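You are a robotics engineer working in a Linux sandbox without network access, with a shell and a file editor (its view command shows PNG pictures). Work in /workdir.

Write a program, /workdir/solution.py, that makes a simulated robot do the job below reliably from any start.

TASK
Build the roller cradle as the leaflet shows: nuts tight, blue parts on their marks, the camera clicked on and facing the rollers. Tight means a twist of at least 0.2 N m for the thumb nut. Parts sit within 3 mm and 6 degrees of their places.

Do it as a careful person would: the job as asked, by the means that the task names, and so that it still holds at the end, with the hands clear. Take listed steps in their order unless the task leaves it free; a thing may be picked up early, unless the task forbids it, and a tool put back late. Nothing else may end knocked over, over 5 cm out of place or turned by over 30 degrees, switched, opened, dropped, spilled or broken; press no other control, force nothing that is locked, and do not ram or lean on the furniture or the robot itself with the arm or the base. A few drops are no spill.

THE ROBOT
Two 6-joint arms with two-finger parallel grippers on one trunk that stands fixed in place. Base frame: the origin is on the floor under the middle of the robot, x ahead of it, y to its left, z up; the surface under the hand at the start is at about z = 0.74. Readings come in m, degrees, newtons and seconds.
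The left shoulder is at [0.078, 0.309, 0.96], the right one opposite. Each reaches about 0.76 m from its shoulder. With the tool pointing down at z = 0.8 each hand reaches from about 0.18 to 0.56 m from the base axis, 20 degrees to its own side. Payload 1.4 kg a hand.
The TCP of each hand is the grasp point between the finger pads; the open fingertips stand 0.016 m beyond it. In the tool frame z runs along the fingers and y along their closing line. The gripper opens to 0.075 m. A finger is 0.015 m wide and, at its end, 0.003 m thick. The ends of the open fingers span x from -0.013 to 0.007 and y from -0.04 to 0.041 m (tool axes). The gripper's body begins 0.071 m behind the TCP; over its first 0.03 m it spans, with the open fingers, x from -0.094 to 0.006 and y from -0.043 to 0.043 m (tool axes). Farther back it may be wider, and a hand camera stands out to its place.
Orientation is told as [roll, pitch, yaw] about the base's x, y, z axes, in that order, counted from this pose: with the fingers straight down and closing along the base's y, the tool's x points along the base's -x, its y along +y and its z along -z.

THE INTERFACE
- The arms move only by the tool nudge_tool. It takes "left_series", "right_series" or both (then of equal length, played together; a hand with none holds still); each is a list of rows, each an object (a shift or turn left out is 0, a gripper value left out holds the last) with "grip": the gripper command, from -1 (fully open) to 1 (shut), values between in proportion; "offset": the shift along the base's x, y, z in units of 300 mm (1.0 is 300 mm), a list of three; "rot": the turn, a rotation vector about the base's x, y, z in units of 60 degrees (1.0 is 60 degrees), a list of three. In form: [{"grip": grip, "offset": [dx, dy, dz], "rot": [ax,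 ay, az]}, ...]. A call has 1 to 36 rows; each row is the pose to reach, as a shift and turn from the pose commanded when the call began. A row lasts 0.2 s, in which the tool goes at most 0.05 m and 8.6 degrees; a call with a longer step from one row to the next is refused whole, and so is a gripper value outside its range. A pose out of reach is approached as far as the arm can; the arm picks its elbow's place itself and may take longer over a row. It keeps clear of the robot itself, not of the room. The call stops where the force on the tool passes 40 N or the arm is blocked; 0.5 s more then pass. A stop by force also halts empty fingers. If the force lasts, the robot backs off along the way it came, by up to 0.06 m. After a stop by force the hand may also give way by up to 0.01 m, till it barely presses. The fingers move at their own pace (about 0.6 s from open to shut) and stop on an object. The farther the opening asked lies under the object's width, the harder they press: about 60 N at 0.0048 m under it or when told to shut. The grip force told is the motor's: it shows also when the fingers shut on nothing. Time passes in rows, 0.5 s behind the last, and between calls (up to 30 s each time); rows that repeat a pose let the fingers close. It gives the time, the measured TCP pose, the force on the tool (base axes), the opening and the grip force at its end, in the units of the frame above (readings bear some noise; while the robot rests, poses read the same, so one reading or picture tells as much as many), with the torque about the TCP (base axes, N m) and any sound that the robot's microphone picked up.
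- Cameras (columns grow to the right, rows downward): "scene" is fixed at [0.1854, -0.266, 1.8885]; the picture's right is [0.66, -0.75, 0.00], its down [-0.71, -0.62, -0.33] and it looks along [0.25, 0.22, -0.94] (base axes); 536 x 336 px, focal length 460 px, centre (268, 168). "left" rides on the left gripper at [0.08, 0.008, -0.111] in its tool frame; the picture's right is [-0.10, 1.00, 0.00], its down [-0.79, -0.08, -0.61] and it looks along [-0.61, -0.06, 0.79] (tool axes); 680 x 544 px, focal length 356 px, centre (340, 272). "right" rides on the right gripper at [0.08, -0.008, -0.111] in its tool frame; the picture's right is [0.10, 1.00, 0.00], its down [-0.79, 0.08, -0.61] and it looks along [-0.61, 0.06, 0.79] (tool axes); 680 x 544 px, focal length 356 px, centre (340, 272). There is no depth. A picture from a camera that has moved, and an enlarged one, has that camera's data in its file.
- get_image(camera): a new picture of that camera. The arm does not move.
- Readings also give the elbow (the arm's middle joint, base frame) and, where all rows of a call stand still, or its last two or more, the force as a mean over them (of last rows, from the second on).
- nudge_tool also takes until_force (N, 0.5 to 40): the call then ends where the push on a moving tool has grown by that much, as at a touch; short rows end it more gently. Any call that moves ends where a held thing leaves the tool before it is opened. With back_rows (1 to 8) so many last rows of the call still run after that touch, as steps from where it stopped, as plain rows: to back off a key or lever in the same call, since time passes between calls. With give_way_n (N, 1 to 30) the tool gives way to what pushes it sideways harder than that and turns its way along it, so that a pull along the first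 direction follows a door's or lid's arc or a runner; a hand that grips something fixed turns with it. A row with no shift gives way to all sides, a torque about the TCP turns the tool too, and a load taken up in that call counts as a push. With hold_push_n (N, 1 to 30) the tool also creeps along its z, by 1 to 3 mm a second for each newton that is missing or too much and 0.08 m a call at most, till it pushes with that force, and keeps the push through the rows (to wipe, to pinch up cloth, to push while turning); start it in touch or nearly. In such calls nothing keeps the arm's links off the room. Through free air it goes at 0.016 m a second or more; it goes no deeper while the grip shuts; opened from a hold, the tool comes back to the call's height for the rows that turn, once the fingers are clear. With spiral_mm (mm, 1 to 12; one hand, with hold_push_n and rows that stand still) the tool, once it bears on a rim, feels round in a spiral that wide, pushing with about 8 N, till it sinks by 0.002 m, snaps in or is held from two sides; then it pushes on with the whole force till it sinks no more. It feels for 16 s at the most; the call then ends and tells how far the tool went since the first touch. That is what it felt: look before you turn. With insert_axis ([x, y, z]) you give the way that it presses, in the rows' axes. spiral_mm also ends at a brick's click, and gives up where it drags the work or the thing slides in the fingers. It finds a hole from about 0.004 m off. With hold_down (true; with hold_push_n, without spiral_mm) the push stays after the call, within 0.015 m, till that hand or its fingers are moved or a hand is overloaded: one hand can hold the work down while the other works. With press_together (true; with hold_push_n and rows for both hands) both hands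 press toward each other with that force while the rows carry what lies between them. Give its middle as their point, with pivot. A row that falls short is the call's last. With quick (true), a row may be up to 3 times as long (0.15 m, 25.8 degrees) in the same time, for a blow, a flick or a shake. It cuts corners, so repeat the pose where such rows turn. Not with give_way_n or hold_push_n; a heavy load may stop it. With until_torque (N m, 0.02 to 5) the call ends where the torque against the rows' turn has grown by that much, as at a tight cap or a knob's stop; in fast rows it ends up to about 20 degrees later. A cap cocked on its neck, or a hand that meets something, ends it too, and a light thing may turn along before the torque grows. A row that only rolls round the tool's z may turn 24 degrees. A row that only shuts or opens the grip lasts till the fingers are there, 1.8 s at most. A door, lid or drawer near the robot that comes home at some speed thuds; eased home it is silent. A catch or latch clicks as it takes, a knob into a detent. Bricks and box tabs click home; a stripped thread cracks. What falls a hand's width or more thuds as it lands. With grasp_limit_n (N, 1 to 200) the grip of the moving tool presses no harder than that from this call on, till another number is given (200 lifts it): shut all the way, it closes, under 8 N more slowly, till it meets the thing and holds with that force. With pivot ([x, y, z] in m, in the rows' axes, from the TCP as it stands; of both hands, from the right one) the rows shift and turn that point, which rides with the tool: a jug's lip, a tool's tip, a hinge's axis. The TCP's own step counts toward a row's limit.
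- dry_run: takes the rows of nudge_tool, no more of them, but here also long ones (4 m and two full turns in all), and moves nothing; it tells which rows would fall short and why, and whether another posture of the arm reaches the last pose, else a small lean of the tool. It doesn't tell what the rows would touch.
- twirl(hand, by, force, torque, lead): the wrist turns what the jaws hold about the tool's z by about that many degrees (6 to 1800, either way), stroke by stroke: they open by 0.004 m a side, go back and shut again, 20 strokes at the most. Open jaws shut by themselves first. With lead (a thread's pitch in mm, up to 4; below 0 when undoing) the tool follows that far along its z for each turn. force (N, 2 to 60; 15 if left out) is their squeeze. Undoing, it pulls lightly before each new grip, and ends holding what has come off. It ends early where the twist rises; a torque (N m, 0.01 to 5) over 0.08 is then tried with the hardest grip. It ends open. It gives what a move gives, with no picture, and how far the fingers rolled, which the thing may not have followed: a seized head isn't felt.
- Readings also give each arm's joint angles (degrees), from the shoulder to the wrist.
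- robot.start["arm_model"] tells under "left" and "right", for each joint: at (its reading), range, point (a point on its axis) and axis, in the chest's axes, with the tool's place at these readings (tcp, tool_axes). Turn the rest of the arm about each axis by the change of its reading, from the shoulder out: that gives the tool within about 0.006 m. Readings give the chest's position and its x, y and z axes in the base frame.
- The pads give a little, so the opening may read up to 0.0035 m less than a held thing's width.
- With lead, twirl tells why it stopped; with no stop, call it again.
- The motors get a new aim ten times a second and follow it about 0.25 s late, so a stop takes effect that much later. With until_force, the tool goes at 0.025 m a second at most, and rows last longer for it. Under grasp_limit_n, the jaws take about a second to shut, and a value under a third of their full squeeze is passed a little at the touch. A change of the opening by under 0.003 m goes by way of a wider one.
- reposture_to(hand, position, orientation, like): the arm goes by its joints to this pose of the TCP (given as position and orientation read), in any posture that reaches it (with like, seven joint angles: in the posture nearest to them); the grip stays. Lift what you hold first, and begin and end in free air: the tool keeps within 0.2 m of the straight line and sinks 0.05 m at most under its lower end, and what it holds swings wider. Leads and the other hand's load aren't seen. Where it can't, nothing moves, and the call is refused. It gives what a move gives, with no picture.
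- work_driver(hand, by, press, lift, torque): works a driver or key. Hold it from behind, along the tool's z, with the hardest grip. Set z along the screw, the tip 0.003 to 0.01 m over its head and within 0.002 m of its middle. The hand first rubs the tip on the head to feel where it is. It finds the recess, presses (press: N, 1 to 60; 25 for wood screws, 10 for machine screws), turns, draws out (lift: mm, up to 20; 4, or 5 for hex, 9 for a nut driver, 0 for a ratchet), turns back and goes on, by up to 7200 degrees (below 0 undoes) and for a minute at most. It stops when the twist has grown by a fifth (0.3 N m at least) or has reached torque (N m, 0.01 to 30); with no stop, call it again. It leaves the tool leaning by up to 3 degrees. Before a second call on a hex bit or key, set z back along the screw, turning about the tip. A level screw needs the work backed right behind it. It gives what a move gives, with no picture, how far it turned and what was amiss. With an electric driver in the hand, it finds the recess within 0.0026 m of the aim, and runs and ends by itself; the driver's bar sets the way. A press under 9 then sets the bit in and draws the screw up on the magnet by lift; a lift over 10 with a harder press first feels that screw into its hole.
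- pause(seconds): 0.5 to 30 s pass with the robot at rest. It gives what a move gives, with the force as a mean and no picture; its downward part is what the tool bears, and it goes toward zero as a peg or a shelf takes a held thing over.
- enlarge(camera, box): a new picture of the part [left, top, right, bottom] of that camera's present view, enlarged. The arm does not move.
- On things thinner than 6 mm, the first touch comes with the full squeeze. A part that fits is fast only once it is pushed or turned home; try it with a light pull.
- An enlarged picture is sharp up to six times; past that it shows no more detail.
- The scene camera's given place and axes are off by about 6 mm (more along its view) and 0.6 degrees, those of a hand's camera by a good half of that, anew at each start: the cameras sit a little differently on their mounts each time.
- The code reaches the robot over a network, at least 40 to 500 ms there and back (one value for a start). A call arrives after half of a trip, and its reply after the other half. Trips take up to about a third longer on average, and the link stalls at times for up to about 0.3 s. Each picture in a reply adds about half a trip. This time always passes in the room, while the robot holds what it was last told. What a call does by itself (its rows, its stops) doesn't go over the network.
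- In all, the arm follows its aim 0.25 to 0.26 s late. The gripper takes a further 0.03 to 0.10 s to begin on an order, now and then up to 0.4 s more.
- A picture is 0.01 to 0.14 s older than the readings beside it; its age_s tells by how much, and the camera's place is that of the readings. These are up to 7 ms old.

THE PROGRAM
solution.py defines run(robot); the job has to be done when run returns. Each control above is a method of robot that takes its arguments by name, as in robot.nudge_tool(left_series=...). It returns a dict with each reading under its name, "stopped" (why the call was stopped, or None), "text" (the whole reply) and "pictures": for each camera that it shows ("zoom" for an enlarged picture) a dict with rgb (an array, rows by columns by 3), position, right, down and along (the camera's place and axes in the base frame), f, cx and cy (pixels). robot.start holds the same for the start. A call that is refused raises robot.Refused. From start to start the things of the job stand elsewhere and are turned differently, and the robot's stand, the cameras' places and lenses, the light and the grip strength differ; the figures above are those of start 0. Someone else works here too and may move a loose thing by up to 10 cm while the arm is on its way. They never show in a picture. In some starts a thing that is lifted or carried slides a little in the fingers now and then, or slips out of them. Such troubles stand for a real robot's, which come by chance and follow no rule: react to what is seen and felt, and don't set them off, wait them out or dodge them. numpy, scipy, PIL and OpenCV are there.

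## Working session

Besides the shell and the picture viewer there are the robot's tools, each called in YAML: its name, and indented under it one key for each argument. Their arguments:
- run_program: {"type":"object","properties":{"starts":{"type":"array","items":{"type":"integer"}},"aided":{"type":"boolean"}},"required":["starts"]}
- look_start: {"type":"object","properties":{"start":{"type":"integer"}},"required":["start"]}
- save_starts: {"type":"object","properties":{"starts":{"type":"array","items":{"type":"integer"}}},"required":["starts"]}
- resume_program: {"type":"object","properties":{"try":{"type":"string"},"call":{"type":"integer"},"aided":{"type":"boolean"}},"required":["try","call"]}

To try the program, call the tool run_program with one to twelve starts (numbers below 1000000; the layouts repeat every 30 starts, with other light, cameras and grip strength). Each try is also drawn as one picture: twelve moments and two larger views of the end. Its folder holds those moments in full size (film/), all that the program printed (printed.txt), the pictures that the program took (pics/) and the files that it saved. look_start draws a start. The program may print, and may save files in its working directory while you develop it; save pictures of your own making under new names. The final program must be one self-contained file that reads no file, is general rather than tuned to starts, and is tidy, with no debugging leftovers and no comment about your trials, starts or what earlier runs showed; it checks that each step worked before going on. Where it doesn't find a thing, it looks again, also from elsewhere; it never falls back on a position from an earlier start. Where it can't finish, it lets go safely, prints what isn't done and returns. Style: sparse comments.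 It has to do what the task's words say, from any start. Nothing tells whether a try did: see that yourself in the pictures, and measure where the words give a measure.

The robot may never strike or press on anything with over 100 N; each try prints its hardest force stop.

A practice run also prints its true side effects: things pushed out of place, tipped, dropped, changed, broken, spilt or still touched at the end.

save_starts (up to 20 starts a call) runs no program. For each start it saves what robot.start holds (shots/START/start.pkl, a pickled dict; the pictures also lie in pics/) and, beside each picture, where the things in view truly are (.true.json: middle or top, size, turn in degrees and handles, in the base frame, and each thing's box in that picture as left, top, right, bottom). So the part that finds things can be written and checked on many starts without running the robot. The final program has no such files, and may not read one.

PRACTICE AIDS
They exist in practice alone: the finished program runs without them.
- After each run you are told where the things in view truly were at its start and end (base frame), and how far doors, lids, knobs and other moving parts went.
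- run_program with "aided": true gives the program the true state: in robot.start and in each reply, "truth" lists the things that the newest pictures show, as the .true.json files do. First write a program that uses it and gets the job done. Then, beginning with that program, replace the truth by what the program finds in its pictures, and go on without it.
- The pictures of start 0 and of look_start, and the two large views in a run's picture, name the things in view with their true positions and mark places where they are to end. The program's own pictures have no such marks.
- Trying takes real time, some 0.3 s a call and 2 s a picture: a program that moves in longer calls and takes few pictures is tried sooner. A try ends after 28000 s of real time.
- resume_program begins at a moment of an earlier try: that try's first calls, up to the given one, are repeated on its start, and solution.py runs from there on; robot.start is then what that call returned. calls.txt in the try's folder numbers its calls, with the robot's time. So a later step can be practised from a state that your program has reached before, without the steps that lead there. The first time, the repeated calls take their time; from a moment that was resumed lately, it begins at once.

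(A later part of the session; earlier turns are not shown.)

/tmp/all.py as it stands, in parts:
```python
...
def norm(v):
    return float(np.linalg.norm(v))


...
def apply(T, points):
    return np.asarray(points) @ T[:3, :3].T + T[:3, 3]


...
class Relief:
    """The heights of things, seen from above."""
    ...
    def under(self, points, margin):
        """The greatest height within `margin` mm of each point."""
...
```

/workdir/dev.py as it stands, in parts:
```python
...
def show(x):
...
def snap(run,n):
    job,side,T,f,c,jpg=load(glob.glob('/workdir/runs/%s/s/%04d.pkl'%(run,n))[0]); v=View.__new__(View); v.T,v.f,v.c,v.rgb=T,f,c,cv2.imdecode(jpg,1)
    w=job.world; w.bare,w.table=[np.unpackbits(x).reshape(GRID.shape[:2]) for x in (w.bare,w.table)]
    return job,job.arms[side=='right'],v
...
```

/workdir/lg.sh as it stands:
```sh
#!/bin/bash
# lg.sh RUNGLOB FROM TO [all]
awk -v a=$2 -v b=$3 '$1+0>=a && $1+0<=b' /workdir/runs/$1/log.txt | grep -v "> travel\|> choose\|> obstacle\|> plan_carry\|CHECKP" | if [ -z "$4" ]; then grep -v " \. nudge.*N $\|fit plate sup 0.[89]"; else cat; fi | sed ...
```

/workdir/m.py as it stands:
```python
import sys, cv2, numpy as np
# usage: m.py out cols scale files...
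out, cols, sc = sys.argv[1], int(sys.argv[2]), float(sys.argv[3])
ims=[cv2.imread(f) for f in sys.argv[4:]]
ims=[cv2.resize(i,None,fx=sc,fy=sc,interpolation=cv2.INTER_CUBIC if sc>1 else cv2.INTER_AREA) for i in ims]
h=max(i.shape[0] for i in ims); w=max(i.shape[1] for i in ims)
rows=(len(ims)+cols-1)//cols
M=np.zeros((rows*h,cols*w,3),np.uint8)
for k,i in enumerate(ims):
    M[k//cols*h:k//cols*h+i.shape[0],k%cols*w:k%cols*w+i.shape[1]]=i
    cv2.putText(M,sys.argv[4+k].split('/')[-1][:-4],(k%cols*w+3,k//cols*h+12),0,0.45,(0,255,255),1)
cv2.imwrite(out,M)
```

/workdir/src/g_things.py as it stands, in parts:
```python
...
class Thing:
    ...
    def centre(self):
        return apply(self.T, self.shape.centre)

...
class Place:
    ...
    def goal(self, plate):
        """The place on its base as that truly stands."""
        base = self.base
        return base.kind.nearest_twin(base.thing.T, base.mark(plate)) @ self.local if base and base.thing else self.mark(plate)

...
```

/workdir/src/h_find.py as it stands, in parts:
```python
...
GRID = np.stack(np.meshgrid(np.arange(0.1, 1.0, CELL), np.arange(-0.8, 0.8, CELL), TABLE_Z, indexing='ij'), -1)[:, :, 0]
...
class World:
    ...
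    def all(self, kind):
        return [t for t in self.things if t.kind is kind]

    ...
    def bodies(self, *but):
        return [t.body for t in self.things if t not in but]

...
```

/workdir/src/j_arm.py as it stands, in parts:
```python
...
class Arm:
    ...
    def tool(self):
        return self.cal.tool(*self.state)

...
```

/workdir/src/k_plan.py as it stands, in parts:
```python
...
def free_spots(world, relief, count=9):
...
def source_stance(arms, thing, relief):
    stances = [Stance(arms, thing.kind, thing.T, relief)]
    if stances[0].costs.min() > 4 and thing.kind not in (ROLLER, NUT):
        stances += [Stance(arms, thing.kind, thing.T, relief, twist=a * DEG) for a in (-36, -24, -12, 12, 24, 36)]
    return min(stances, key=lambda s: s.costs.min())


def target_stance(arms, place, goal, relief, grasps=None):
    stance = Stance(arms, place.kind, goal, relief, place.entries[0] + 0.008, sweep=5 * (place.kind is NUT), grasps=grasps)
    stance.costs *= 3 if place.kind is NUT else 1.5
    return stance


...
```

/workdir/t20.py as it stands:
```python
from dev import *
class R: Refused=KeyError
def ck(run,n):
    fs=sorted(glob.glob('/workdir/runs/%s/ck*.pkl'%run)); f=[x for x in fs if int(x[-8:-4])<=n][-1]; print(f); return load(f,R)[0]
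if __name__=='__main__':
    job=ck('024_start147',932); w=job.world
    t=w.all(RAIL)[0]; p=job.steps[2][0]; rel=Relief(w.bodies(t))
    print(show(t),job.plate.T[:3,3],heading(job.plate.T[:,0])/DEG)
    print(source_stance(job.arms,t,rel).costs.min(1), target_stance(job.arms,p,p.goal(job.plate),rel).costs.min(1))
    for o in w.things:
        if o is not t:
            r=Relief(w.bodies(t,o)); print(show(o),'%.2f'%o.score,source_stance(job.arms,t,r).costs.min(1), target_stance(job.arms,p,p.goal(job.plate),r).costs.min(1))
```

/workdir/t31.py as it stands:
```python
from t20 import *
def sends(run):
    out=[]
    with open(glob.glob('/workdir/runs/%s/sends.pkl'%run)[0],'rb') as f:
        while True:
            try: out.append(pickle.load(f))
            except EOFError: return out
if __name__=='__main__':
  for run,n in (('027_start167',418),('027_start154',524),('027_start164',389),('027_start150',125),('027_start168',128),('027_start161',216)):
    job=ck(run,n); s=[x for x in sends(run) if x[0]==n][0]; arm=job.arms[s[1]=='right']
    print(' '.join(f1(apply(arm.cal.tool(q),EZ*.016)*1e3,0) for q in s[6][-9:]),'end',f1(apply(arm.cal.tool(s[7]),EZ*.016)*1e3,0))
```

View /workdir/v/a.png

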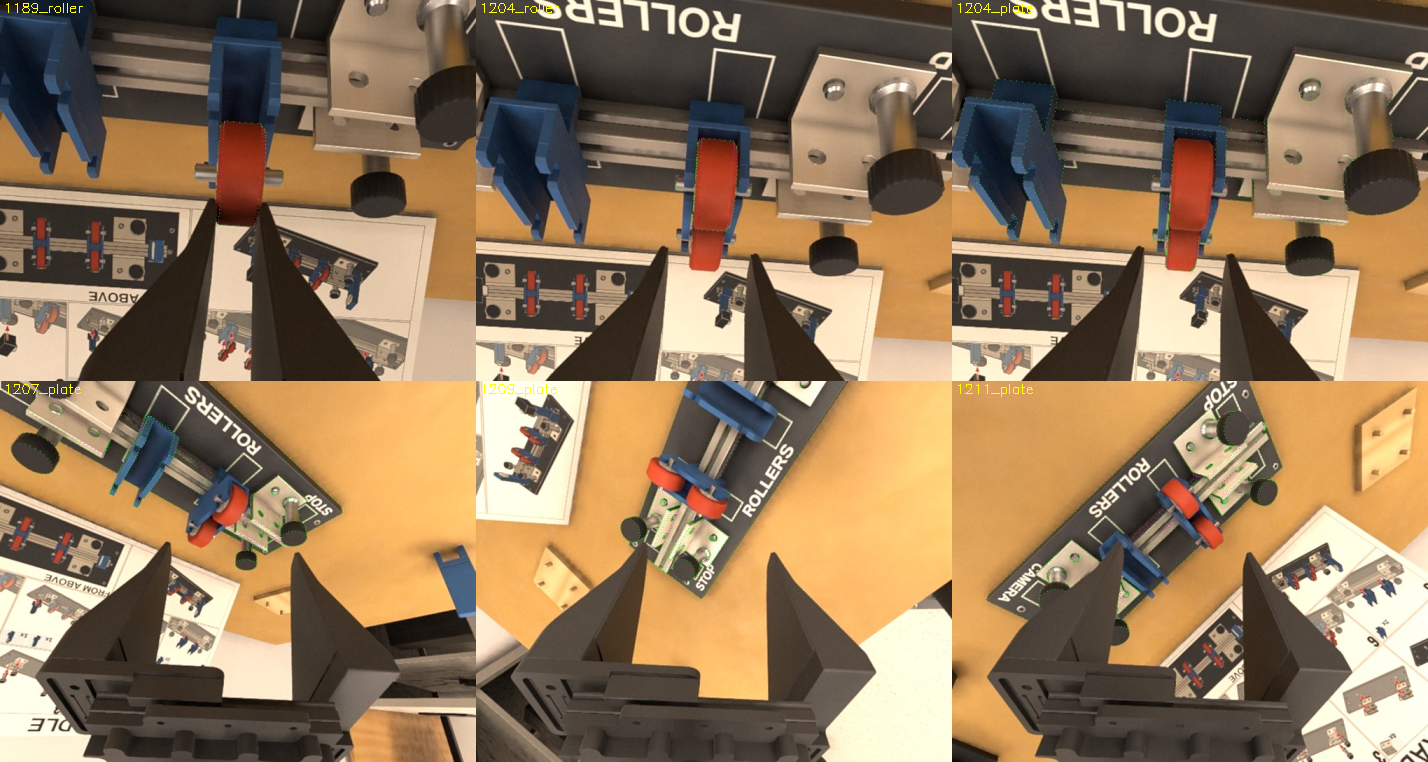

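```bash
cd /workdir; cat > t37.py <<'E'
from t31 import *
for run in sorted(glob.glob('/workdir/runs/02[478]_*')):
    run=run.split('/')[-1]; out=[]
    for s in sends(run):
        if s[11][-1]=='grip' and s[7][2]<45*DEG and ('take_hold' in s[11] or 'let_go' in s[11]): out.append('%d:%s%.0f'%(s[0],'P' if 'take_hold' in s[11] else s[8][:3],s[7][2]/DEG))
    if out: print(run[-3:],*out)
E
cd /tmp/w; python3 /workdir/t37.py; cd /workdir; W=150 ./lg.sh 028_start151 120 160 | grep -v "settle\|> align\|> press\|< press" | head -40;  W=250 ./lg.sh 028_start151 600 625 | head -30
```

```text
 120 277.4 fit bracket sup 0.83 seen 90 d [0.1 -0.3 0.8 -0.8 0.3 -0.7] x2 1
 120 277.4 > seat right <at bracket [95 30]>
 120 277.4 > bring right 0.029
 122 282.8 fit bracket sup 0.89 seen 73 d [0.1 0.0 -0.1 0.2 -0.3 0.3] x2 0
 123 285.5 > insert right <at bracket [95 30]> 0
 124 285.5 fit bracket sup 0.85 seen 90 d [-0.2 -0.0 0.1 -0.2 0.2 -0.1] x2 0
 131 293.5 fit bracket sup 0.89 seen 90 d [0.2 -0.0 -0.2 0.0 0.2 -0.1] x2 0
 133 295.2 fit bracket sup 0.88 seen 90 d [0.1 0.0 -0.1 0.0 0.0 0.0] x2 0
 138 302.4 > let_go right 0.06
 141 307.1 > accept right <bracket [582 -191 772]> <at bracket [95 30]>
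 142 307.1 fit bracket sup 0.92 seen 107 d [0.7 -0.1 0.2 -0.2 -0.0 0.3] x2 0
 142 307.1 BUILT <at bracket [95 30]> [0.2 0.7 0.2 0.0 -0.2 0.3]
 142 307.1 > advance <at bracket [-95 -30]>
 142 307.1 < choose <bracket [634 -316 760]> 
 142 307.1 TROUBLE no grasp reaches the bracket
 142 307.1 PRINT Trying again: no grasp reaches the bracket.
 142 307.1 > recover
 143 310.5 > inspect
 143 310.5 > hunt
 143 310.5 > scan_at 0.26
 145 314.4 fit camera sup 0.88 seen 48 d [-0.0 0.6 -0.8 0.1 0.1 0.0] x2 1
 145 314.4 > scan_at 0.26
 147 319.8 fit nut sup 0.80 seen 62 d [0.5 0.5 -0.8 0.0 0.0 1.0] x2 1
 147 319.8 < scan_at cpu 4
 147 319.8 > scan_at 0.26
 149 327.9 fit camera sup 0.89 seen 44 d [-0.1 0.2 -1.2 0.1 0.2 -0.3] x2 2
 149 327.9 fit roller sup 0.82 seen 46 d [1.5 -2.5 -0.1 0.1 -0.1 -0.2] x2 1
 149 327.9 < scan_at cpu 4
 149 327.9 < hunt cpu 10
 149 327.9 < recover cpu 10
 149 327.9 > advance <at bracket [-95 -30]>
 149 327.9 < choose <bracket [634 -316 760]> 
 149 327.9 < plan_carry <carry right 0.9 w50 o66 lean 25 to [410 -285 740]> cpu 5
 149 327.9 > pick <bracket [634 -316 760]> <carry right 0.9 w50 o66 lean 25 to [410 -285 740]>
 151 341.3 fit bracket sup 0.90 seen 86 d [0.1 0.1 -0.3 -0.0 -0.2 0.0] x2 0
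 155 346.5 fit plate sup 0.79 seen 47 d [0.4 -1.0 -0.2 0.0 0.2 0.1] x2 7
 155 346.5 fit bracket sup 0.85 seen 112 d [-0.1 -0.1 -0.4 -0.2 -0.2 -0.3] x2 1
 160 353.2 fit bracket sup 0.80 seen 88 d [-0.4 0.2 1.0 -0.4 -1.2 -0.4] x2 1
 160 353.2 > set_down right
 160 353.2 > bring right 0.015
 601 1401.5 settle 2 [2.2 -1.4 -0.9 -0.0 -0.3 -0.2] -> [-0.0 0.3 -2.4 0.1 0.3 -0.0] 
 603 1403.3 fit nut sup 0.87 seen 74 d [-0.5 0.6 -0.1 0.8 -0.8 0.0] x2 6
 604 1405.3 settle 1 [1.4 0.3 -1.0 0.5 -0.8 -0.0] -> [-0.1 0.2 0.1 0.4 -0.4 -0.1] 
 606 1408.8 . nudge l 6 [399.4 316.7 820.3] F [-0 -0 -0] Tz -0.01 gap 0.0 38N STOP stopped in row 6 (left hand): the held thing left the tool; the commanded pose is now the measured one
 607 1409.8 . repos l 0 [399.2 315.9 820.3] F [-2 0 -1] Tz -0.01 gap 0.0 38N 
 607 1409.8 TROUBLE stopped in row 6 (left hand): the held thing left the tool; the commanded pose is now the measured one
 607 1409.8 PRINT Trying again: stopped in row 6 (left hand): the held thing left the tool; the commanded pose is now the measured one.
 607 1409.8 > recover
 608 1412.0 > inspect
 608 1412.0 > hunt
 608 1412.0 > scan_at 0.26
 610 1415.7 fit board sup 0.80 seen 83 d [-2.1 -0.6 0.1 -0.0 0.1 0.0] x2 1
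 610 1415.7 fit saddle sup 0.96 seen 124 d [0.0 -1.0 -0.2 -0.0 0.0 -0.0] x2 0
 610 1415.7 > scan_at 0.26
 612 1418.8 fit board sup 0.79 seen 61 d [0.8 0.5 0.4 0.0 0.0 -0.1] x2 0
 612 1418.8 fit stop sup 0.97 seen 48 d [0.2 1.0 -0.1 -0.0 -0.0 0.3] x2 0
 612 1418.8 fit nut sup 0.91 seen 45 d [0.1 -0.1 -1.0 -0.2 -0.2 2.4] x2 2
 612 1418.8 > advance <at thumb nut [-108 -36]>
 612 1418.8 < choose <thumb nut [398 322 765]> 
 612 1418.8 < plan_carry <carry left 3.1 w26 o42 lean 45 to [513 13 756]> 
 612 1418.8 > pick <thumb nut [398 322 765]> <carry left 3.1 w26 o42 lean 45 to [513 13 756]>
 614 1426.3 fit plate sup 0.75 seen 85 d [0.6 0.1 0.3 -0.0 -0.0 0.1] x2 4
 614 1426.3 fit nut sup 0.92 seen 73 d [-0.4 0.5 0.0 -0.2 -0.2 3.2] x2 1
 614 1426.3 fit stop sup 0.92 seen 56 d [0.9 -0.8 -0.3 -0.1 0.1 -0.3] x2 0
 615 1428.5 settle 0 [1.8 -0.7 -0.3 -0.0 -0.3 -0.3] -> [1.8 -0.7 -0.3 -0.0 -0.3 -0.3] 
 617 1430.4 fit plate sup 0.79 seen 70 d [-0.2 -0.2 -0.1 -0.0 0.0 0.0] x2 4
 617 1430.4 fit nut sup 0.82 seen 75 d [-0.6 0.4 0.1 -0.7 -0.7 1.8] x2 6
 617 1430.4 settle 0 [0.1 -0.0 -0.9 -0.5 -0.8 -0.1] -> [0.1 -0.0 -0.9 -0.5 -0.8 -0.1] 
 620 1434.2 fit nut sup 0.88 seen 61 d [-0.2 0.2 -0.1 -0.6 -0.6 0.0] x2 0
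 620 1434.2 > seat left <at thumb nut [-108 -36]>Traceback (most recent call last):
  File "/workdir/t37.py", line 4, in <module>
    for s in sends(run):
             ~~~~~^^^^^
  File "/workdir/t31.py", line 4, in sends
    with open(glob.glob('/workdir/runs/%s/sends.pkl'%run)[0],'rb') as f:
              ~~~~~~~~~~~~~~~~~~~~~~~~~~~~~~~~~~~~~~~~~~~^^^
IndexError: list index out of range
```

```bash
cd /workdir; cat > t37.py <<'E'
from t31 import *
for run in sorted(glob.glob('/workdir/runs/02[78]_*')):
    run=run.split('/')[-1]; out=[]
    for s in sends(run):
        if s[11][-1]=='grip' and s[7][2]<45*DEG and ('take_hold' in s[11] or 'let_go' in s[11]): out.append('%d:%s%.0f'%(s[0],'P' if 'take_hold' in s[11] else 'L',s[7][2]/DEG))
    if out: print(run[-3:],*out)
job=ck('028_start151',142); w=job.world
for t in w.things: print(show(t),end=' ')
th=[t for t in w.all(BRACKET) if abs(t.centre[0]-.634)<.01][0]
relief=Relief(w.bodies(th)); print(free_spots(w,relief)); print(source_stance(job.arms,th,relief).costs.min(1))
place=[p for p in job.steps[0] if not p.thing][0]
print(target_stance(job.arms,place,place.goal(job.plate),relief).costs.min(1))
img=np.dstack([w.table*255,w.bare*255,(relief.under(GRID,4)>TABLE_Z+MM)*255]).astype(np.uint8)[::-1,::-1]
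cv2.imwrite('/workdir/v/a.png',cv2.resize(img,None,fx=1.5,fy=1.5))
E
cd /tmp/w; python3 /workdir/t37.py; cat /workdir/src/h_find.py
```

```text
150 101:L42
161 267:P41
165 737:P45
167 549:L45
151 778:P44 1208:P44
170 176:P37 900:P25
171 117:P44 217:P43
175 1031:L25
177 225:P38 1152:L42
178 173:P38 373:P44
/workdir/runs/028_start151/ck0142.pkl
<plate [550 -95 754]> <leaflet [822 -239 869]> <board [610 276 752]> <saddle [442 130 767]> <end stop [478 207 790]> <saddle [690 57 767]> <camera post [373 -379 788]> <rail [338 -162 750]> <thumb nut [728 241 766]> <thumb nut [693 363 766]> <camera [697 -560 755]> <thumb nut [398 323 765]> <bracket [581 -0 772]> <bracket [434 46 760]> <rack [496 -500 757]> <roller [554 -541 770]> <roller [516 -514 771]> <roller [475 -484 771]> <roller [434 -455 770]> <thumb nut [543 -129 778]> <bracket [634 -316 760]> <bracket [581 -190 772]> [array([ 0.41 , -0.285,  0.74 ]), array([ 0.415 , -0.1875,  0.74  ]), array([0.445 , 0.4075, 0.74  ]), array([ 0.475 , -0.3475,  0.74  ]), array([0.395, 0.215, 0.74 ]), array([ 0.42  , -0.0975,  0.74  ]), array([0.4825, 0.3025, 0.74  ]), array([0.3625, 0.085 , 0.74  ]), array([0.5 , 0.48, 0.74])]
[inf inf]
[0.9398 0.9275]


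# ---------------------------------------------------------------- finding things

CELL = 2.5 * MM
GRID = np.stack(np.meshgrid(np.arange(0.1, 1.0, CELL), np.arange(-0.8, 0.8, CELL), TABLE_Z, indexing='ij'), -1)[:, :, 0]
FLAT = np.array([1, 1, 0])
REACH = np.min([np.linalg.norm((GRID - base) * FLAT, axis=-1) for base in ARM_BASE.values()], axis=0)


def cell_of(points):
    index = np.clip(np.round((np.asarray(points)[..., :2] - GRID[0, 0, :2]) / CELL), 0, np.array(GRID.shape[:2]) - 1).astype(int)
    return index[..., 0], index[..., 1]


def loose_freedom(shape, T, doubt, level=True):
    turn = min(doubt * MM / shape.radius / DEG, 12)
    upright = (0.7, 0.4) if level else (min(doubt, 5), min(turn, 6))
    return freedom(apply(T, shape.centre), np.array([doubt, doubt, upright[0]]), np.array([upright[1], upright[1], turn]))


def colour_match(view, shape, T, blockers, strict=False):
    """How well the picture has the thing's materials, and how much of the thing is in sight."""
    points, colours = shape.skin_in_sight(T, view.T[:3, 3])
    points = apply(T, points)
    seen = view.shows(points)
    for other, place in blockers:
        seen[seen] = ~other.hides(place, view.T[:3, 3], points[seen])
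    if seen.sum() < 5:
        return 0.0, 0.0
    found = likeness(sample(view.colours[..., :3], view.project(points[seen])), sample(view.colours[..., 3:], view.project(points[seen])))
    match = found[np.arange(seen.sum()), colours[seen]]
    main = colours[seen] == shape.solids[0].colour
    return float(min(match.mean(), match[main].mean() if strict and main.mean() > 0.25 else 1)), float(seen.mean())


def bare_at(view, thing):
    points = apply(thing.T, thing.shape.skin[0])
    return (sample(view.colours[..., WOOD], view.project(points)) * view.shows(points)).mean() > 0.8


def likeness(*layers):
    """Bare metal mirrors the table and the plate; blue looks black in the shade."""
    colours = np.concatenate(layers, -1)
    colours[..., BLUE] += 0.35 * colours[..., BLACK]
    colours[..., METAL] = np.maximum(colours[..., METAL], 0.75 * (1 - colours[..., BLUE] - colours[..., RED]) - 0.3 * colours[..., BLACK])
    return colours


class World:
    """What is known of the table and the things on it."""

    def __init__(self):
        self.things, self.refuted = [], []
        self.bare = np.zeros(GRID.shape[:2], np.uint8)
        self.table = np.ones(GRID.shape[:2], np.uint8)
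        self.unchecked = np.ones(GRID.shape[:2], np.float32)

    def all(self, kind):
        return [t for t in self.things if t.kind is kind]

    def lacking(self, kinds):
        return [k for k in kinds if len(self.all(k)) < k.count]

    def bodies(self, *but):
        return [t.body for t in self.things if t not in but]

    def refute(self, thing):
        self.things.remove(thing)
        self.refuted.append(thing)

    def floor(self, point):
        under = np.array([point[0], point[1], TABLE_Z + 6 * MM])
        raised = any(t.shape.solids[0].distance(apply(inv(t.T), under)) < 0 for t in self.all(PLATE) + self.all(BOARD))
        return PLATE_TOP if raised else TABLE_Z

    def settled(self, thing):
        """The thing's pose, put flat on its floor if it lies loose and level."""
        kind, centre = thing.kind, thing.centre
        if thing.built or not thing.level or kind is PLATE:
            return thing.T
        floor = self.floor(centre) if kind.pinches else TABLE_Z
        if kind is ROLLER and any(RACK.shape.outer.distance(apply(inv(t.T), centre)) < 0.004 for t in self.all(RACK)):
            floor += SLOTS[0][2, 3] - ROLLER.rests[0][2, 3]
        twins = thing.T @ kind.twins
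        rest = max(kind.rests, key=lambda r: (twins[:, 2, :3] @ r[2, :3]).max())
        twin = twins[np.argmax(twins[:, 2, :3] @ rest[2, :3])]
        return kind.nearest_twin(standing(*centre[:2], floor, heading((twin @ inv(rest))[:, 0])) @ rest, thing.T)

    def bears(self, shape, T):
        """Whether the shape's middle lies amid the places where it touches something."""
        points = apply(T, np.vstack([shape.corners, shape.skin[0]]))
        gaps = np.min([points[:, 2] - TABLE_Z] + [s.distance(apply(inv(P), points)) for s, P in self.bodies()], axis=0)
        touching = points[gaps < 6 * MM] - apply(T, shape.centre)
        return (touching @ circle((0, 0, 0), 2, 1).T).max(0, initial=-1).min() > -6 * MM and points[:, 2].min() > TABLE_Z - 6 * MM

    def has_room(self, shape, T):
        skin, centre = apply(T, shape.skin[0]), apply(T, shape.centre)
        return self.table[cell_of(centre)] and not any(
            (t.shape.distance(apply(inv(t.T), skin)) < -2 * MM).mean() > 0.1 or t.shape is shape and norm(t.centre - centre) < 0.012
            for t in self.things)

    def note_table(self, view):
        wood = (sample(view.colours[..., WOOD], view.project(GRID)) > 0.5) & view.shows(GRID)
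        self.bare |= cv2.morphologyEx(wood.astype(np.uint8), cv2.MORPH_OPEN, np.ones((3, 3)))
        labels = cv2.connectedComponents(cv2.morphologyEx(self.bare, cv2.MORPH_OPEN, np.ones((15, 15))))[1]
        middle = (np.abs(GRID[..., :2] - (0.55, 0)) < (0.2, 0.45)).all(-1)
        wide = np.isin(labels, labels[middle & (labels > 0)])
        if wide.any():
            self.table = cv2.fillConvexPoly(np.zeros_like(self.bare), cv2.convexHull(cv2.findNonZero(wide.astype(np.uint8))), 1)


def paint(image, view, shape, T, margin, value):
    for solid in shape.solids:
        corners = apply(T, solid.corners + margin * np.sign(solid.corners - solid.centre))
        if ((corners - view.T[:3, 3]) @ view.T[:3, 2]).min() > 0.005:
            cv2.fillConvexPoly(image, cv2.convexHull(view.project(corners).astype(np.int32)), value)


class Finder:
    """Searches one picture for things that the world still lacks; other pictures, each with the robot in it, bear witness."""
    SIZE, SLIDE = 120, 22
    GOOD, FAIR = 0.72, 0.55

    def __init__(self, world, view, robot, witnesses=()):
        self.world, self.view, self.robot, self.witnesses = world, view, robot, witnesses
        self.unexplained = np.ones(view.rgb.shape[:2], np.float32)
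        world.note_table(view)
        for plate in world.all(PLATE):
            paint(self.unexplained, view, *plate.body, 2 * MM, 0.5)
        for body in robot + world.bodies(*world.all(BOARD), *world.all(PLATE)):
            self.explain(*body)

    def explain(self, shape, T):
        paint(self.unexplained, self.view, shape, T, 2 * MM, 0)

    def fresh(self, colour):
        """The pixels of this material that nothing known accounts for; the plate accounts for black alone."""
        return self.view.colours[..., colour] * (self.unexplained > (0.7 if colour == BLACK else 0.2))

    def blobs(self, colour, size, height):
        """How much each place of the table stands out as an unexplained patch of this material."""
        grid = GRID + EZ * height
        patch = sample(self.fresh(colour), self.view.project(grid)) * self.view.shows(grid)
        inner, outer = (cv2.blur(patch, (int(k * size / CELL) | 1,) * 2) for k in (1, 5))
        behind = cell_of(self.view.at_height(self.view.project(grid), TABLE_Z))
        return cv2.blur(inner - outer, (5, 5)) * self.world.table * (self.world.table[behind] if colour == METAL else 1)

    def guesses(self, kind, rests, seed, yaws=None):
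        """The likeliest poses near the seed, by sliding each look of the thing over the picture."""
        reach = max(kind.shape.radius, 0.035) * 2.1
        view = self.view.cut(seed, reach, self.SIZE)
        maps = np.concatenate([1 / (1 + (edge_maps(view.tones) / 1.5) ** 2), likeness(view.colours).transpose(2, 0, 1)])
        maps = np.pad(maps, [(0, 0)] + [(self.SLIDE, self.SLIDE)] * 2)
        windows = np.lib.stride_tricks.sliding_window_view(maps, (2 * self.SLIDE + 1,) * 2, (1, 2))
        pixel, floor, found = view.project(seed), self.world.floor(seed), []

        def vote(layers, uv):
            u, v = np.clip(np.round(uv), 0, self.SIZE - 1).astype(int).T
            return windows[layers, v, u].mean(0)

        for rest in rests:
            height = floor + apply(rest, kind.shape.centre)[2]
            place = view.at_height(pixel, height)
            for yaw in np.arange(0, 360 / kind.repeats(rest) - 1, 10 if reach < 0.15 else 6) * DEG if yaws is None else yaws:
                T = standing(*place[:2], floor, yaw) @ rest
                points, tangents, skin, colours = kind.look((view.T[:3, 3] - place) @ T[:3, :3])
                uv = view.project(apply(T, points))
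                along = view.project(apply(T, points + tangents * MM)) - uv
                layers = np.round(np.arctan2(along[:, 0], -along[:, 1]) / math.pi * 8).astype(int) % 8
                score = vote(layers, uv) * vote(8 + colours, view.project(apply(T, skin)))
                v, u = np.unravel_index(score.argmax(), score.shape)
                middle = view.at_height(pixel + (u - self.SLIDE, v - self.SLIDE), height)
                found.append((float(score[v, u]), shifted(T, middle - place), rest, yaw))
        return sorted(found, key=lambda f: -f[0])

    def judge(self, kind, T, level):
        world, shape, eye = self.world, kind.shape, self.view.T[:3, 3]
        middle, low = apply(T, shape.centre), apply(T, shape.corners)[:, 2].min() - 0.004 * (not level)
        if kind.pinches:
            T = shifted(T, self.view.at_height(self.view.project(middle), middle[2] - low + world.floor(middle)) - middle)
        others = [t.body for t in world.things if t.kind not in (PLATE, BOARD)]
        views = [(self.view, self.robot)] + [
            (view, robot) for view, robot in self.witnesses if shape.radius < 0.07 and norm(view.T[:3, 3] - eye) > 0.05
            and norm(view.T[:3, 3] - middle) < 0.42 and colour_match(view, shape, T, robot + others)[1] > 0.55]
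        B = loose_freedom(shape, T, 0.05 * shape.radius / MM)
        if not level:
            B = np.hstack([B, freedom(apply(T, shape.centre), 0, 10), slide(unit(middle - eye) * 6)])
        scores = {}
        for view, robot in views * min(len(views), 2):
            fit = Fit(view, [(shape, T)], [(B, [0])], robot + others)
            rough = view not in scores and (scores or shape.radius > 0.07 or not level)
            T = (fit.search(4, 300) if rough else fit).refine((5, 3, 2, 2)).poses()[0]
            T = self.slid(T) if kind is RAIL else T
            match, share = colour_match(view, shape, T, robot + others, True)
            scores[view] = fit.support[0] * ramp(match, 0.3, 0.72) * (share > 0.5)
            depth = slide(unit(middle - view.T[:3, 3]) * 4 * (not level))
            B = np.hstack([B @ np.linalg.cholesky(fit.cov), loose_freedom(shape, T, 1.2, level), depth])
        if (not world.has_room(shape, T) or kind.pinches and REACH[cell_of(apply(T, shape.centre))] > 0.85
                or not level and (len(views) < 2 or not world.bears(shape, T))):
            return Thing(kind, T, 0)
        thing = Thing(kind, T, np.mean(list(scores.values())) - min(1.5 * self.leftover(kind, T), 0.2))
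        thing.level = level or (np.abs(difference(world.settled(thing), T)) < 5 * UNITS).all()
        if len(views) > 1:
            thing.doubt = 3.0
        else:
            thing.score -= 0.15 * sum(t.kind is kind and norm(t.centre - thing.centre) < 0.012 for t in world.refuted)
        return thing

    def slid(self, T):
        """The rail's pose, moved along its length to where most of it is."""
        steps = np.arange(-350, 351)
        line = apply(T, RAIL.shape.centre + np.outer(steps, EX) * MM) + EZ * 10 * MM
        metal = sample(self.fresh(METAL), self.view.project(line))
        sums = np.convolve(np.where(self.view.shows(line), metal, 0.5), np.ones(311), 'same')
        return T @ pose(EX * steps[sums.argmax()] * MM)

    def leftover(self, kind, T):
        """The share of the thing's surroundings that has its colour and belongs to nothing else."""
        ring = np.zeros(self.unexplained.shape, np.uint8)
        paint(ring, self.view, kind.shape, T, 7 * MM, 1)
        paint(ring, self.view, kind.shape, T, 2 * MM, 0)
        return float(self.fresh(kind.colour)[ring > 0].sum() / (ring.sum() + 1))

    def best_near(self, kinds, seed, posture):
        """posture: 0 upright, 1 toppled, 2 leaning on something."""
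        found = [(f, k) for k in kinds for f in self.guesses(k, (k.rests[:1], k.rests[1:], k.props)[posture], seed)]
        found.sort(key=lambda f: -f[0][0])
        tried, things = [], []
        for (score, T, rest, yaw), kind in found:
            if len(tried) == 4 + 2 * posture or score < max(0.25, 0.75 * found[0][0][0]):
                break
            if not any(rest is r and abs(wrap(yaw - y)) < 25 * DEG for r, y in tried):
                tried.append((rest, yaw))
                T = self.guesses(kind, [rest], apply(T, kind.shape.centre), yaw + np.arange(-3, 4) * 3 * DEG)[0][1]
                things.append(self.judge(kind, T, posture < 2))
        return things

    def take(self, kinds, seed, least):
        things = []
        for posture in range(3 if self.witnesses else 2):
            if max((t.score for t in things), default=0) < 0.75:
                for thing in self.best_near(kinds, seed, posture):
                    thing.score -= (posture > 0) * (0.05 if thing.kind is NUT or self.witnesses else 0.15)
                    things.append(thing)
        best = max(things, key=lambda t: t.score, default=None)
        if best and best.score > least:
            self.world.things.append(best)
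            if best.kind is not BOARD:
                self.explain(*best.body)
            return best

    def find(self, kinds, size, height=0.025, least=FAIR, patience=5):
        spent = np.ones(GRID.shape[:2], np.float32)
        while patience and self.world.lacking(kinds):
            blobs = self.blobs(kinds[0].colour, size, height) * spent
            i, j = np.unravel_index(blobs.argmax(), blobs.shape)
            if blobs[i, j] < 0.15:
                break
            if not self.take(self.world.lacking(kinds), GRID[i, j] + EZ * height, least):
                cv2.circle(spent, (int(j), int(i)), int(max(size, 0.025) / CELL), 0, -1)
                patience -= 1

    def find_leaflet(self):
        """By the line on which it stands, since its top is often out of the picture."""
        view, world, found = self.view, self.world, []
        paper = (1 - 2 * view.colours[..., WOOD] - 0.4 * view.colours[..., BLACK]) * self.unexplained
        paper = sample(paper, view.project(GRID)) * view.shows(GRID) * world.table
        for yaw in np.arange(-80, 81, 2) * DEG:
            x, y = np.tensordot(rot(EZ * -yaw)[:2, :2], np.mgrid[-100:101, -100:101] * CELL / MM, 1)
            sheet, before = ((np.abs(x - middle) < 15) & (np.abs(y) < 212) for middle in (15, -15))
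            score = cv2.filter2D(paper, -1, (sheet / sheet.sum() - before / before.sum()) / 2)
            found.append((score.max(), standing(*GRID[np.unravel_index(score.argmax(), score.shape)], yaw)))
        score, T = max(found, key=lambda f: f[0])
        if score > 0.65:
            world.things.append(Thing(LEAFLET, T, score=score))
            self.explain(LEAFLET.shape, T)

    def find_furniture(self):
        self.find([PLATE], 0.11, 0.012)
        if self.world.lacking([LEAFLET]):
            self.find_leaflet()
        self.find([BOARD], 0.08, 0.012, 0.4, 2)

    def find_parts(self, least=FAIR):
        world = self.world
        if world.lacking([RACK]):
            self.find([FULL_RACK], 0.05, least=0.45, patience=3)
            for full in world.all(FULL_RACK):
                world.things.remove(full)
                world.things += [Thing(RACK, full.T)] + [Thing(ROLLER, full.T @ slot) for slot in SLOTS]
        else:
            self.find([ROLLER], 0.015, 0.015, least)
        self.find([SADDLE, STOP, POST], 0.025, 0.04, least, 8)
        self.find([RAIL], 0.02, 0.02, least, 8)
        self.find([CAMERA, NUT], 0.022, 0.03, least, 6)
        self.find([BRACKET], 0.025, 0.02, least, 8)

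    def find_on_plate(self, least):
        """Black parts don't stand out there, so it is searched all over."""
        world = self.world
        for plate in world.all(PLATE):
            for x, y in itertools.product(range(-140, 141, 40), (-40, 0, 40)):
                seed = apply(plate.T, np.array([x, y, 26]) * MM)
                if world.lacking([NUT, CAMERA]) and self.view.shows(seed):
                    self.take(world.lacking([NUT, CAMERA]), seed, least)
```

View /workdir/v/a.png

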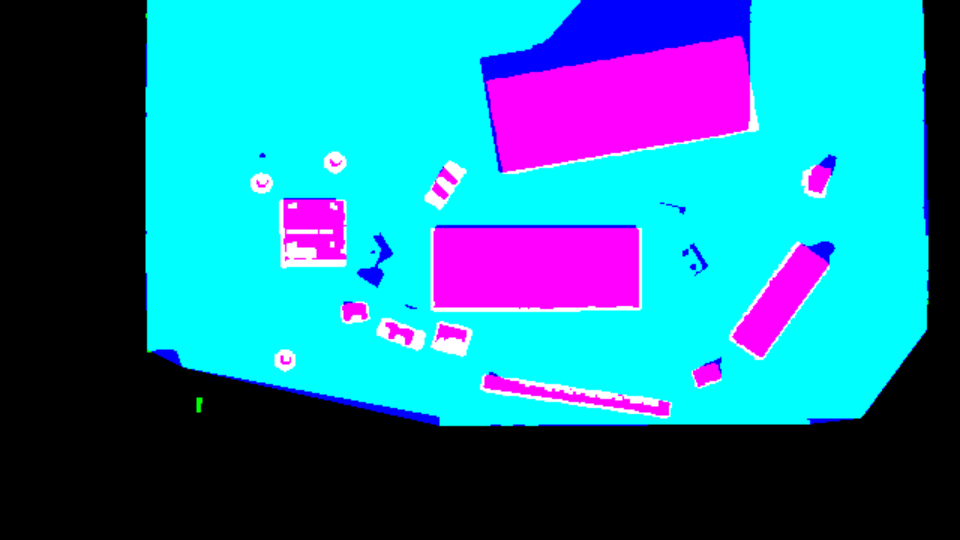

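```bash
cd /workdir; cat > t37.py <<'E'
from t31 import *
job=ck('028_start151',142); w=job.world
th=[t for t in w.all(BRACKET) if abs(t.centre[0]-.634)<.01][0]
print(th.T.round(3),th.level,th.score,th.doubt)
for gone in [()]+[(t,) for t in w.things if norm(t.centre-th.centre)<.3]:
    relief=Relief(w.bodies(th,*gone)); print([show(g) for g in gone],source_stance(job.arms,th,relief).costs.min(1))
print(w.all(LEAFLET)[0].T.round(3))
job=ck('028_start151',149); w=job.world
th=[t for t in w.all(BRACKET) if abs(t.centre[0]-.634)<.01][0]
print(th.T.round(3),th.level,th.score,th.doubt)
relief=Relief(w.bodies(th)); print(source_stance(job.arms,th,relief).costs.min(1))
E
cd /tmp/w; python3 /workdir/t37.py
```

```text
/workdir/runs/028_start151/ck0142.pkl
[[ 0.214 -0.003  0.977  0.615]
 [ 0.977  0.004 -0.214 -0.312]
 [-0.003  1.     0.004  0.76 ]
 [ 0.     0.     0.     1.   ]] True 0.9041482821725055 3
[] [inf inf]
['<plate [550 -95 754]>'] [inf inf]
['<leaflet [822 -239 869]>'] [inf inf]
['<camera post [373 -379 788]>'] [inf inf]
['<camera [697 -560 755]>'] [inf inf]
['<rack [496 -500 757]>'] [inf inf]
['<roller [554 -541 770]>'] [inf inf]
['<roller [516 -514 771]>'] [inf inf]
['<roller [475 -484 771]>'] [inf inf]
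['<roller [434 -455 770]>'] [inf inf]
['<thumb nut [543 -129 778]>'] [inf inf]
['<bracket [634 -316 760]>'] [inf inf]
['<bracket [581 -190 772]>'] [inf inf]
[[ 0.985 -0.174  0.     0.748]
 [ 0.174  0.985  0.    -0.253]
 [ 0.     0.     1.     0.74 ]
 [ 0.     0.     0.     1.   ]]
/workdir/runs/028_start151/ck0149.pkl
[[-0.206  0.979 -0.008  0.635]
 [-0.979 -0.206  0.001 -0.316]
 [-0.     0.008  1.     0.74 ]
 [ 0.     0.     0.     1.   ]] True 0.8649502345160401 3.0
[   inf 0.4892]
```

```bash
cd /workdir; cat src/d_parts.py
```

```text
SIGNS = list(itertools.product((-1, 1), repeat=2))
PLATE_TOP = TABLE_Z + 12 * MM


def plate_shape():
    solids = [soft_box((-171.9, 171.9), (-64.87, 64.87), (-12, -0.1), 1.8, BLACK)]
    for a, b in SIGNS:
        solids.append(lathe((a * 108, b * 36.4, 0), 2, [(0, 3.95), (14.5, 3.95), (17.0, 3.05)], METAL))
        solids.append(lathe((a * 82, b * 36.4, 0), 2, [(0, 3.9), (7.2, 3.9), (9.0, 3.05)], METAL))
    solids += [lathe((a * 159.8, 0, 0), 2, [(0, 3.9), (11.0, 3.9), (13.0, 2.5)], METAL) for a in (-1, 1)]
    marks = [([(x + 11.83 * a, 43.81 * b, 0.28) for a, b in ((-1, -1), (1, -1), (1, 1), (-1, 1))], EZ)
             for x in (-138.12, -42.05, 42.05, 138.12)]
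    return Shape(solids, lines=marks, step=4)


def bracket_shape():
    holes = [(circle((x, 6, 4.1), 2, 4.42), EZ) for x in (-13, 13)]
    holes += [(circle((x, y, 24), 1, 4.4), n) for x in (-13, 13) for y, n in ((-20, -EY), (-15.9, EY))]
    return Shape([box((-25, 25), (-20, 20), (0, 4.1), METAL), box((-25, 25), (-20, -15.9), (4.1, 40), METAL)], holes)


def nut_shape():
    return Shape([lathe((0, 0, 0), 2, [(39.0, 13.1), (52, 13.1)], BLACK, 28),
                  lathe((0, 0, 0), 2, [(5.4, 6.95), (39.0, 6.95)], METAL),
                  lathe((0, 0, 0), 2, [(0, 9.4), (3.25, 9.4), (5.4, 6.95)], METAL)], [(circle((0, 0, 0), 2, 3.7), -EZ)])


def rail_shape():
    solids = [box((-155, 155), (a * 3.1, a * 10), (10 + b * 3.1, 10 + b * 10), METAL) for a, b in SIGNS]
    return Shape(solids + [box((-155, 155), (-5, 5), (5, 15), METAL, False)], step=4)


def foot(half, top):
    legs = [prism((-half, half), [(s * 18, 0), (s * 11.7, 0), (s * 10.45, 1.3), (s * 10.45, 19.5), (s * 18, 19.5)], BLUE)
            for s in (-1, 1)]
    return legs + [box((-half, half), (-18, 18), (19.5, top), BLUE)]


def saddle_shape():
    solids = foot(12.5, 27.0) + [box((-12.5, 12.5), (-35, 35), (27.0, 29.4), BLUE)]
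    for a in (-1, 1):
        xs = a * 8.5, a * 12.5
        solids.append(box(xs, (-35, 35), (29.4, 45.7), BLUE))
        for lo, hi in ((-35, -26.6), (-19.6, 19.6), (26.6, 35)):
            outline = [(lo, 45.7), (hi, 45.7), (lo, 51.8), (hi, 51.8), (lo + 1.3, 53.8), (hi - 1.3, 53.8)]
            solids.append(prism(xs, outline, BLUE))
    return Shape(solids)


def stop_shape():
    return Shape(foot(11.9, 26.3) + [soft_box((-11.85, 1.8), (-17.85, 17.85), (24, 100), 1.75, BLUE),
                                     lathe((0, 0, 82.1), 0, [(1.8, 15.0), (6.4, 15.0)], METAL, 28)])


def post_shape():
    tenon = [(a * x, b * y, z) for a, b in SIGNS for x, y, z in ((4.05, 6.05, 88), (4.05, 6.05, 94.4), (2.6, 4.6, 96))]
    return Shape(foot(11.9, 26.3) + [soft_box((-8.9, 8.9), (-8.9, 8.9), (24, 88), 1.35, BLUE), Solid(tenon, METAL)])


def camera_shape():
    return Shape([soft_box((-12.8, 12.8), (-21.75, 21.75), (0, 29.7), 2.9, BLACK),
                  lathe((0, 0, 16.9), 0, [(12.8, 9), (21.9, 9)], METAL)], [(circle((21.9, 0, 16.9), 0, 6.7), EX)])


def roller_shape():
    return Shape([lathe((0, 0, 0), 0, [(-7.5, 16.4), (-6.2, 18), (6.2, 18), (7.5, 16.4)], RED, 32),
                  lathe((0, 0, 0), 0, [(-15.4, 2.7), (15.4, 2.7)], METAL, 12)],
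                 [(circle((s * 7.5, 0, 0), 0, 10.7), s * EX) for s in (-1, 1)], step=2)


def rack_shape():
    return Shape([box((-30, 30), (-95.5, 95.5), (0, 7.5), BLACK)]
                 + [box((s * 8.5, s * 12.5), (-94, 94), (7.5, 35.3), BLACK) for s in (-1, 1)], step=4)


def board_shape():
    pegs = [lathe((a * 30, b * 30, 0), 2, [(12, 3.4), (23, 3.4)], PALE, 12) for a, b in SIGNS]
    return Shape([box((-52, 52), (-52, 52), (0, 12), PALE)] + pegs, step=4)


def leaflet_shape():
    return Shape([Solid([(x, y, z) for y in (-212, 212) for x, z in ((0, 0), (4, 0), (149, 258), (152, 256))], METAL)], step=10)


def finger_shape(s):
    def section(z, back, front, inner, outer):
        return [(x, s * y, z) for x in (back, front) for y in (inner, outer)]

    tip, knee = section(15.2, -6, 6.8, -0.1, 2.3), section(-10.7, -25.5, 7.7, -0.1, 5.8)
    shin, root = section(-35.7, -54, 7.8, 2.8, 15.6), section(-53, -95, 7, 3, 25) + section(-70, -95, 7, 3, 25)
    return Shape([Solid(tip + knee, BLACK, soft=True), Solid(knee + shin, BLACK, soft=True),
                  Solid(shin + root, BLACK, drawn=False)], step=1.5)


FINGERS = {s: finger_shape(s) for s in (-1, 1)}
PALM = Shape([box((-96, 7), (-43, 43), (-110, -62), BLACK)])
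```

```bash
cd /workdir; for a in "169 1 420" "171 1 560"; do set -- $a; echo == $1; W=150 ./lg.sh 028_start$1 $2 $3 | grep "> pick <thumb\|TROUBLE\|heard\|choose <thumb" | tail -12; done
```

```text
== 169
 76 161.5 > pick <thumb nut [454 -56 778]> <carry right 0.0 w26 o42 lean 15 to [285 130 740]>
 158 284.2 > pick <thumb nut [428 96 778]> <carry left 0.0 w26 o42 lean 15 to [383 287 740]>
 238 417.0 < choose <thumb nut [379 286 766]> 
 238 417.0 > pick <thumb nut [379 286 766]> <carry left 0.3 w26 o42 lean 5 to [489 113 756]>
 358 643.5 < choose <thumb nut [284 127 766]> 
 358 643.5 > pick <thumb nut [284 127 766]> <carry right 0.3 w26 o42 lean 5 to [489 -103 756]>
 362 661.9 TROUBLE the thumb nut is not where it was
 367 677.3 < choose <thumb nut [216 259 766]> 
 367 677.3 > pick <thumb nut [216 259 766]> <carry right 3.2 w26 o42 lean 30 to [489 -103 756]>
== 171
 47 102.3 > pick <thumb nut [555 166 777]> <carry left 0.0 w26 o42 lean 15 to [365 -108 740]>
 242 392.8 < choose <thumb nut [391 275 765]> 
 242 392.8 > pick <thumb nut [391 275 765]> <carry left 2.5 w26 o42 lean 20 to [542 163 756]>
 358 601.5 < choose <thumb nut [364 -104 764]> 
 358 601.5 > pick <thumb nut [364 -104 764]> <carry right 3.1 w26 o42 lean 30 to [545 -53 756]>
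 520 916.4 < choose <thumb nut [314 386 765]> 
 520 916.4 > pick <thumb nut [314 386 765]> <carry left 0.0 w26 o42 lean 15 to [469 162 756]>
 523 930.7 . nudge l 16 [305.8 381.7 828.8] F [-1 1 0] Tz -0.02 gap 42.0 0N heard: thud
 524 930.7 TROUBLE the thumb nut is not where it was
 529 939.6 < choose <thumb nut [644 252 766]> 
 529 939.6 > pick <thumb nut [644 252 766]> <carry left 0.8 w26 o42 lean 30 to [469 162 756]>
```

```bash
cd /workdir; W=150 ./lg.sh 028_start169 358 900 | grep "> pick <thumb\|TROUBLE\|heard"; W=150 ./lg.sh 028_start171 520 900 | grep "> pick <thumb\|TROUBLE\|heard"; cat > t37.py <<'E'
from t31 import *
ims=[]
for run,ns in (('028_start169',(362,365,367)),('028_start171',(524,527,529))):
    for n in ns:
        try: job,arm,v=snap(run,n)
        except IndexError: print('no',n); continue
        p='/tmp/w/%s_%d.png'%(run[-3:],n); cv2.imwrite(p,v.rgb[...,::-1]); ims.append(p)
os.system('cd /workdir; python3 m.py v/a.png 3 0.7 '+' '.join(ims))
for run,n,c in (('028_start169',361,358),('028_start171',523,520)):
    job=ck(run,c); s=[x for x in sends(run) if x[0]==n][0]; arm=job.arms[s[1]=='right']
    print(s[2],s[3],' '.join(f1(apply(arm.cal.tool(q),EZ*.016)*1e3,0) for q in s[6]),'end',f1(apply(arm.cal.tool(s[7]),EZ*.016)*1e3,0))
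E
cd /tmp/w; python3 /workdir/t37.py
```

```text
 358 643.5 > pick <thumb nut [284 127 766]> <carry right 0.3 w26 o42 lean 5 to [489 -103 756]>
 362 661.9 TROUBLE the thumb nut is not where it was
 367 677.3 > pick <thumb nut [216 259 766]> <carry right 3.2 w26 o42 lean 30 to [489 -103 756]>
 481 897.0 > pick <thumb nut [340 373 766]> <carry left 0.0 w26 o42 lean 15 to [416 113 756]>
 585 1102.8 > pick <thumb nut [266 199 766]> <carry left 6.2 w14 o30 lean -30 to [315 -199 767]>
 605 1162.0 > pick <thumb nut [311 -208 752]> <carry right 5.4 w26 o42 lean -35 to [416 -103 756]>
 520 916.4 > pick <thumb nut [314 386 765]> <carry left 0.0 w26 o42 lean 15 to [469 162 756]>
 523 930.7 . nudge l 16 [305.8 381.7 828.8] F [-1 1 0] Tz -0.02 gap 42.0 0N heard: thud
 524 930.7 TROUBLE the thumb nut is not where it was
 529 939.6 > pick <thumb nut [644 252 766]> <carry left 0.8 w26 o42 lean 30 to [469 162 756]>
 630 1136.4 > pick <thumb nut [331 300 766]> <carry left 6.2 w14 o30 lean -29 to [362 367 767]>
 649 1185.7 > pick <thumb nut [372 358 751]> <carry left 3.2 w26 o42 lean -27 to [365 -108 740]>
 675 1231.3 > pick <thumb nut [361 -104 766]> <carry right 0.0 w26 o42 lean 16 to [472 -54 756]>
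no 365
/workdir/runs/028_start169/ck0358.pkl
654.4 661.9 [106 -525 1013] [125 -528 1012] [153 -529 1011] [181 -528 1010] [210 -523 1008] [238 -515 1006] [267 -503 1004] [294 -487 1001] [321 -468 998] [346 -446 995] [369 -421 991] [389 -392 987] [407 -361 982] [421 -327 978] [432 -291 973] [439 -254 967] [443 -215 961] [441 -175 955] [436 -134 948] [426 -94 941] [411 -55 934] [392 -16 926] [369 21 918] [342 55 910] [310 87 901] [284 109 895] [275 116 892] [278 116 883] [282 122 854] [284 127 824] [285 127 814] [285 127 814] [284 126 817] end [284 127 820]
/workdir/runs/028_start171/ck0520.pkl
926.8 930.7 [102 526 1004] [129 529 988] [166 527 967] [201 518 947] [235 502 926] [266 481 907] [292 454 888] [313 423 869] [326 398 857] [329 389 852] [328 391 850] [322 389 834] [315 386 820] [312 385 815] [312 385 815] [314 386 817] end [310 385 816]
```

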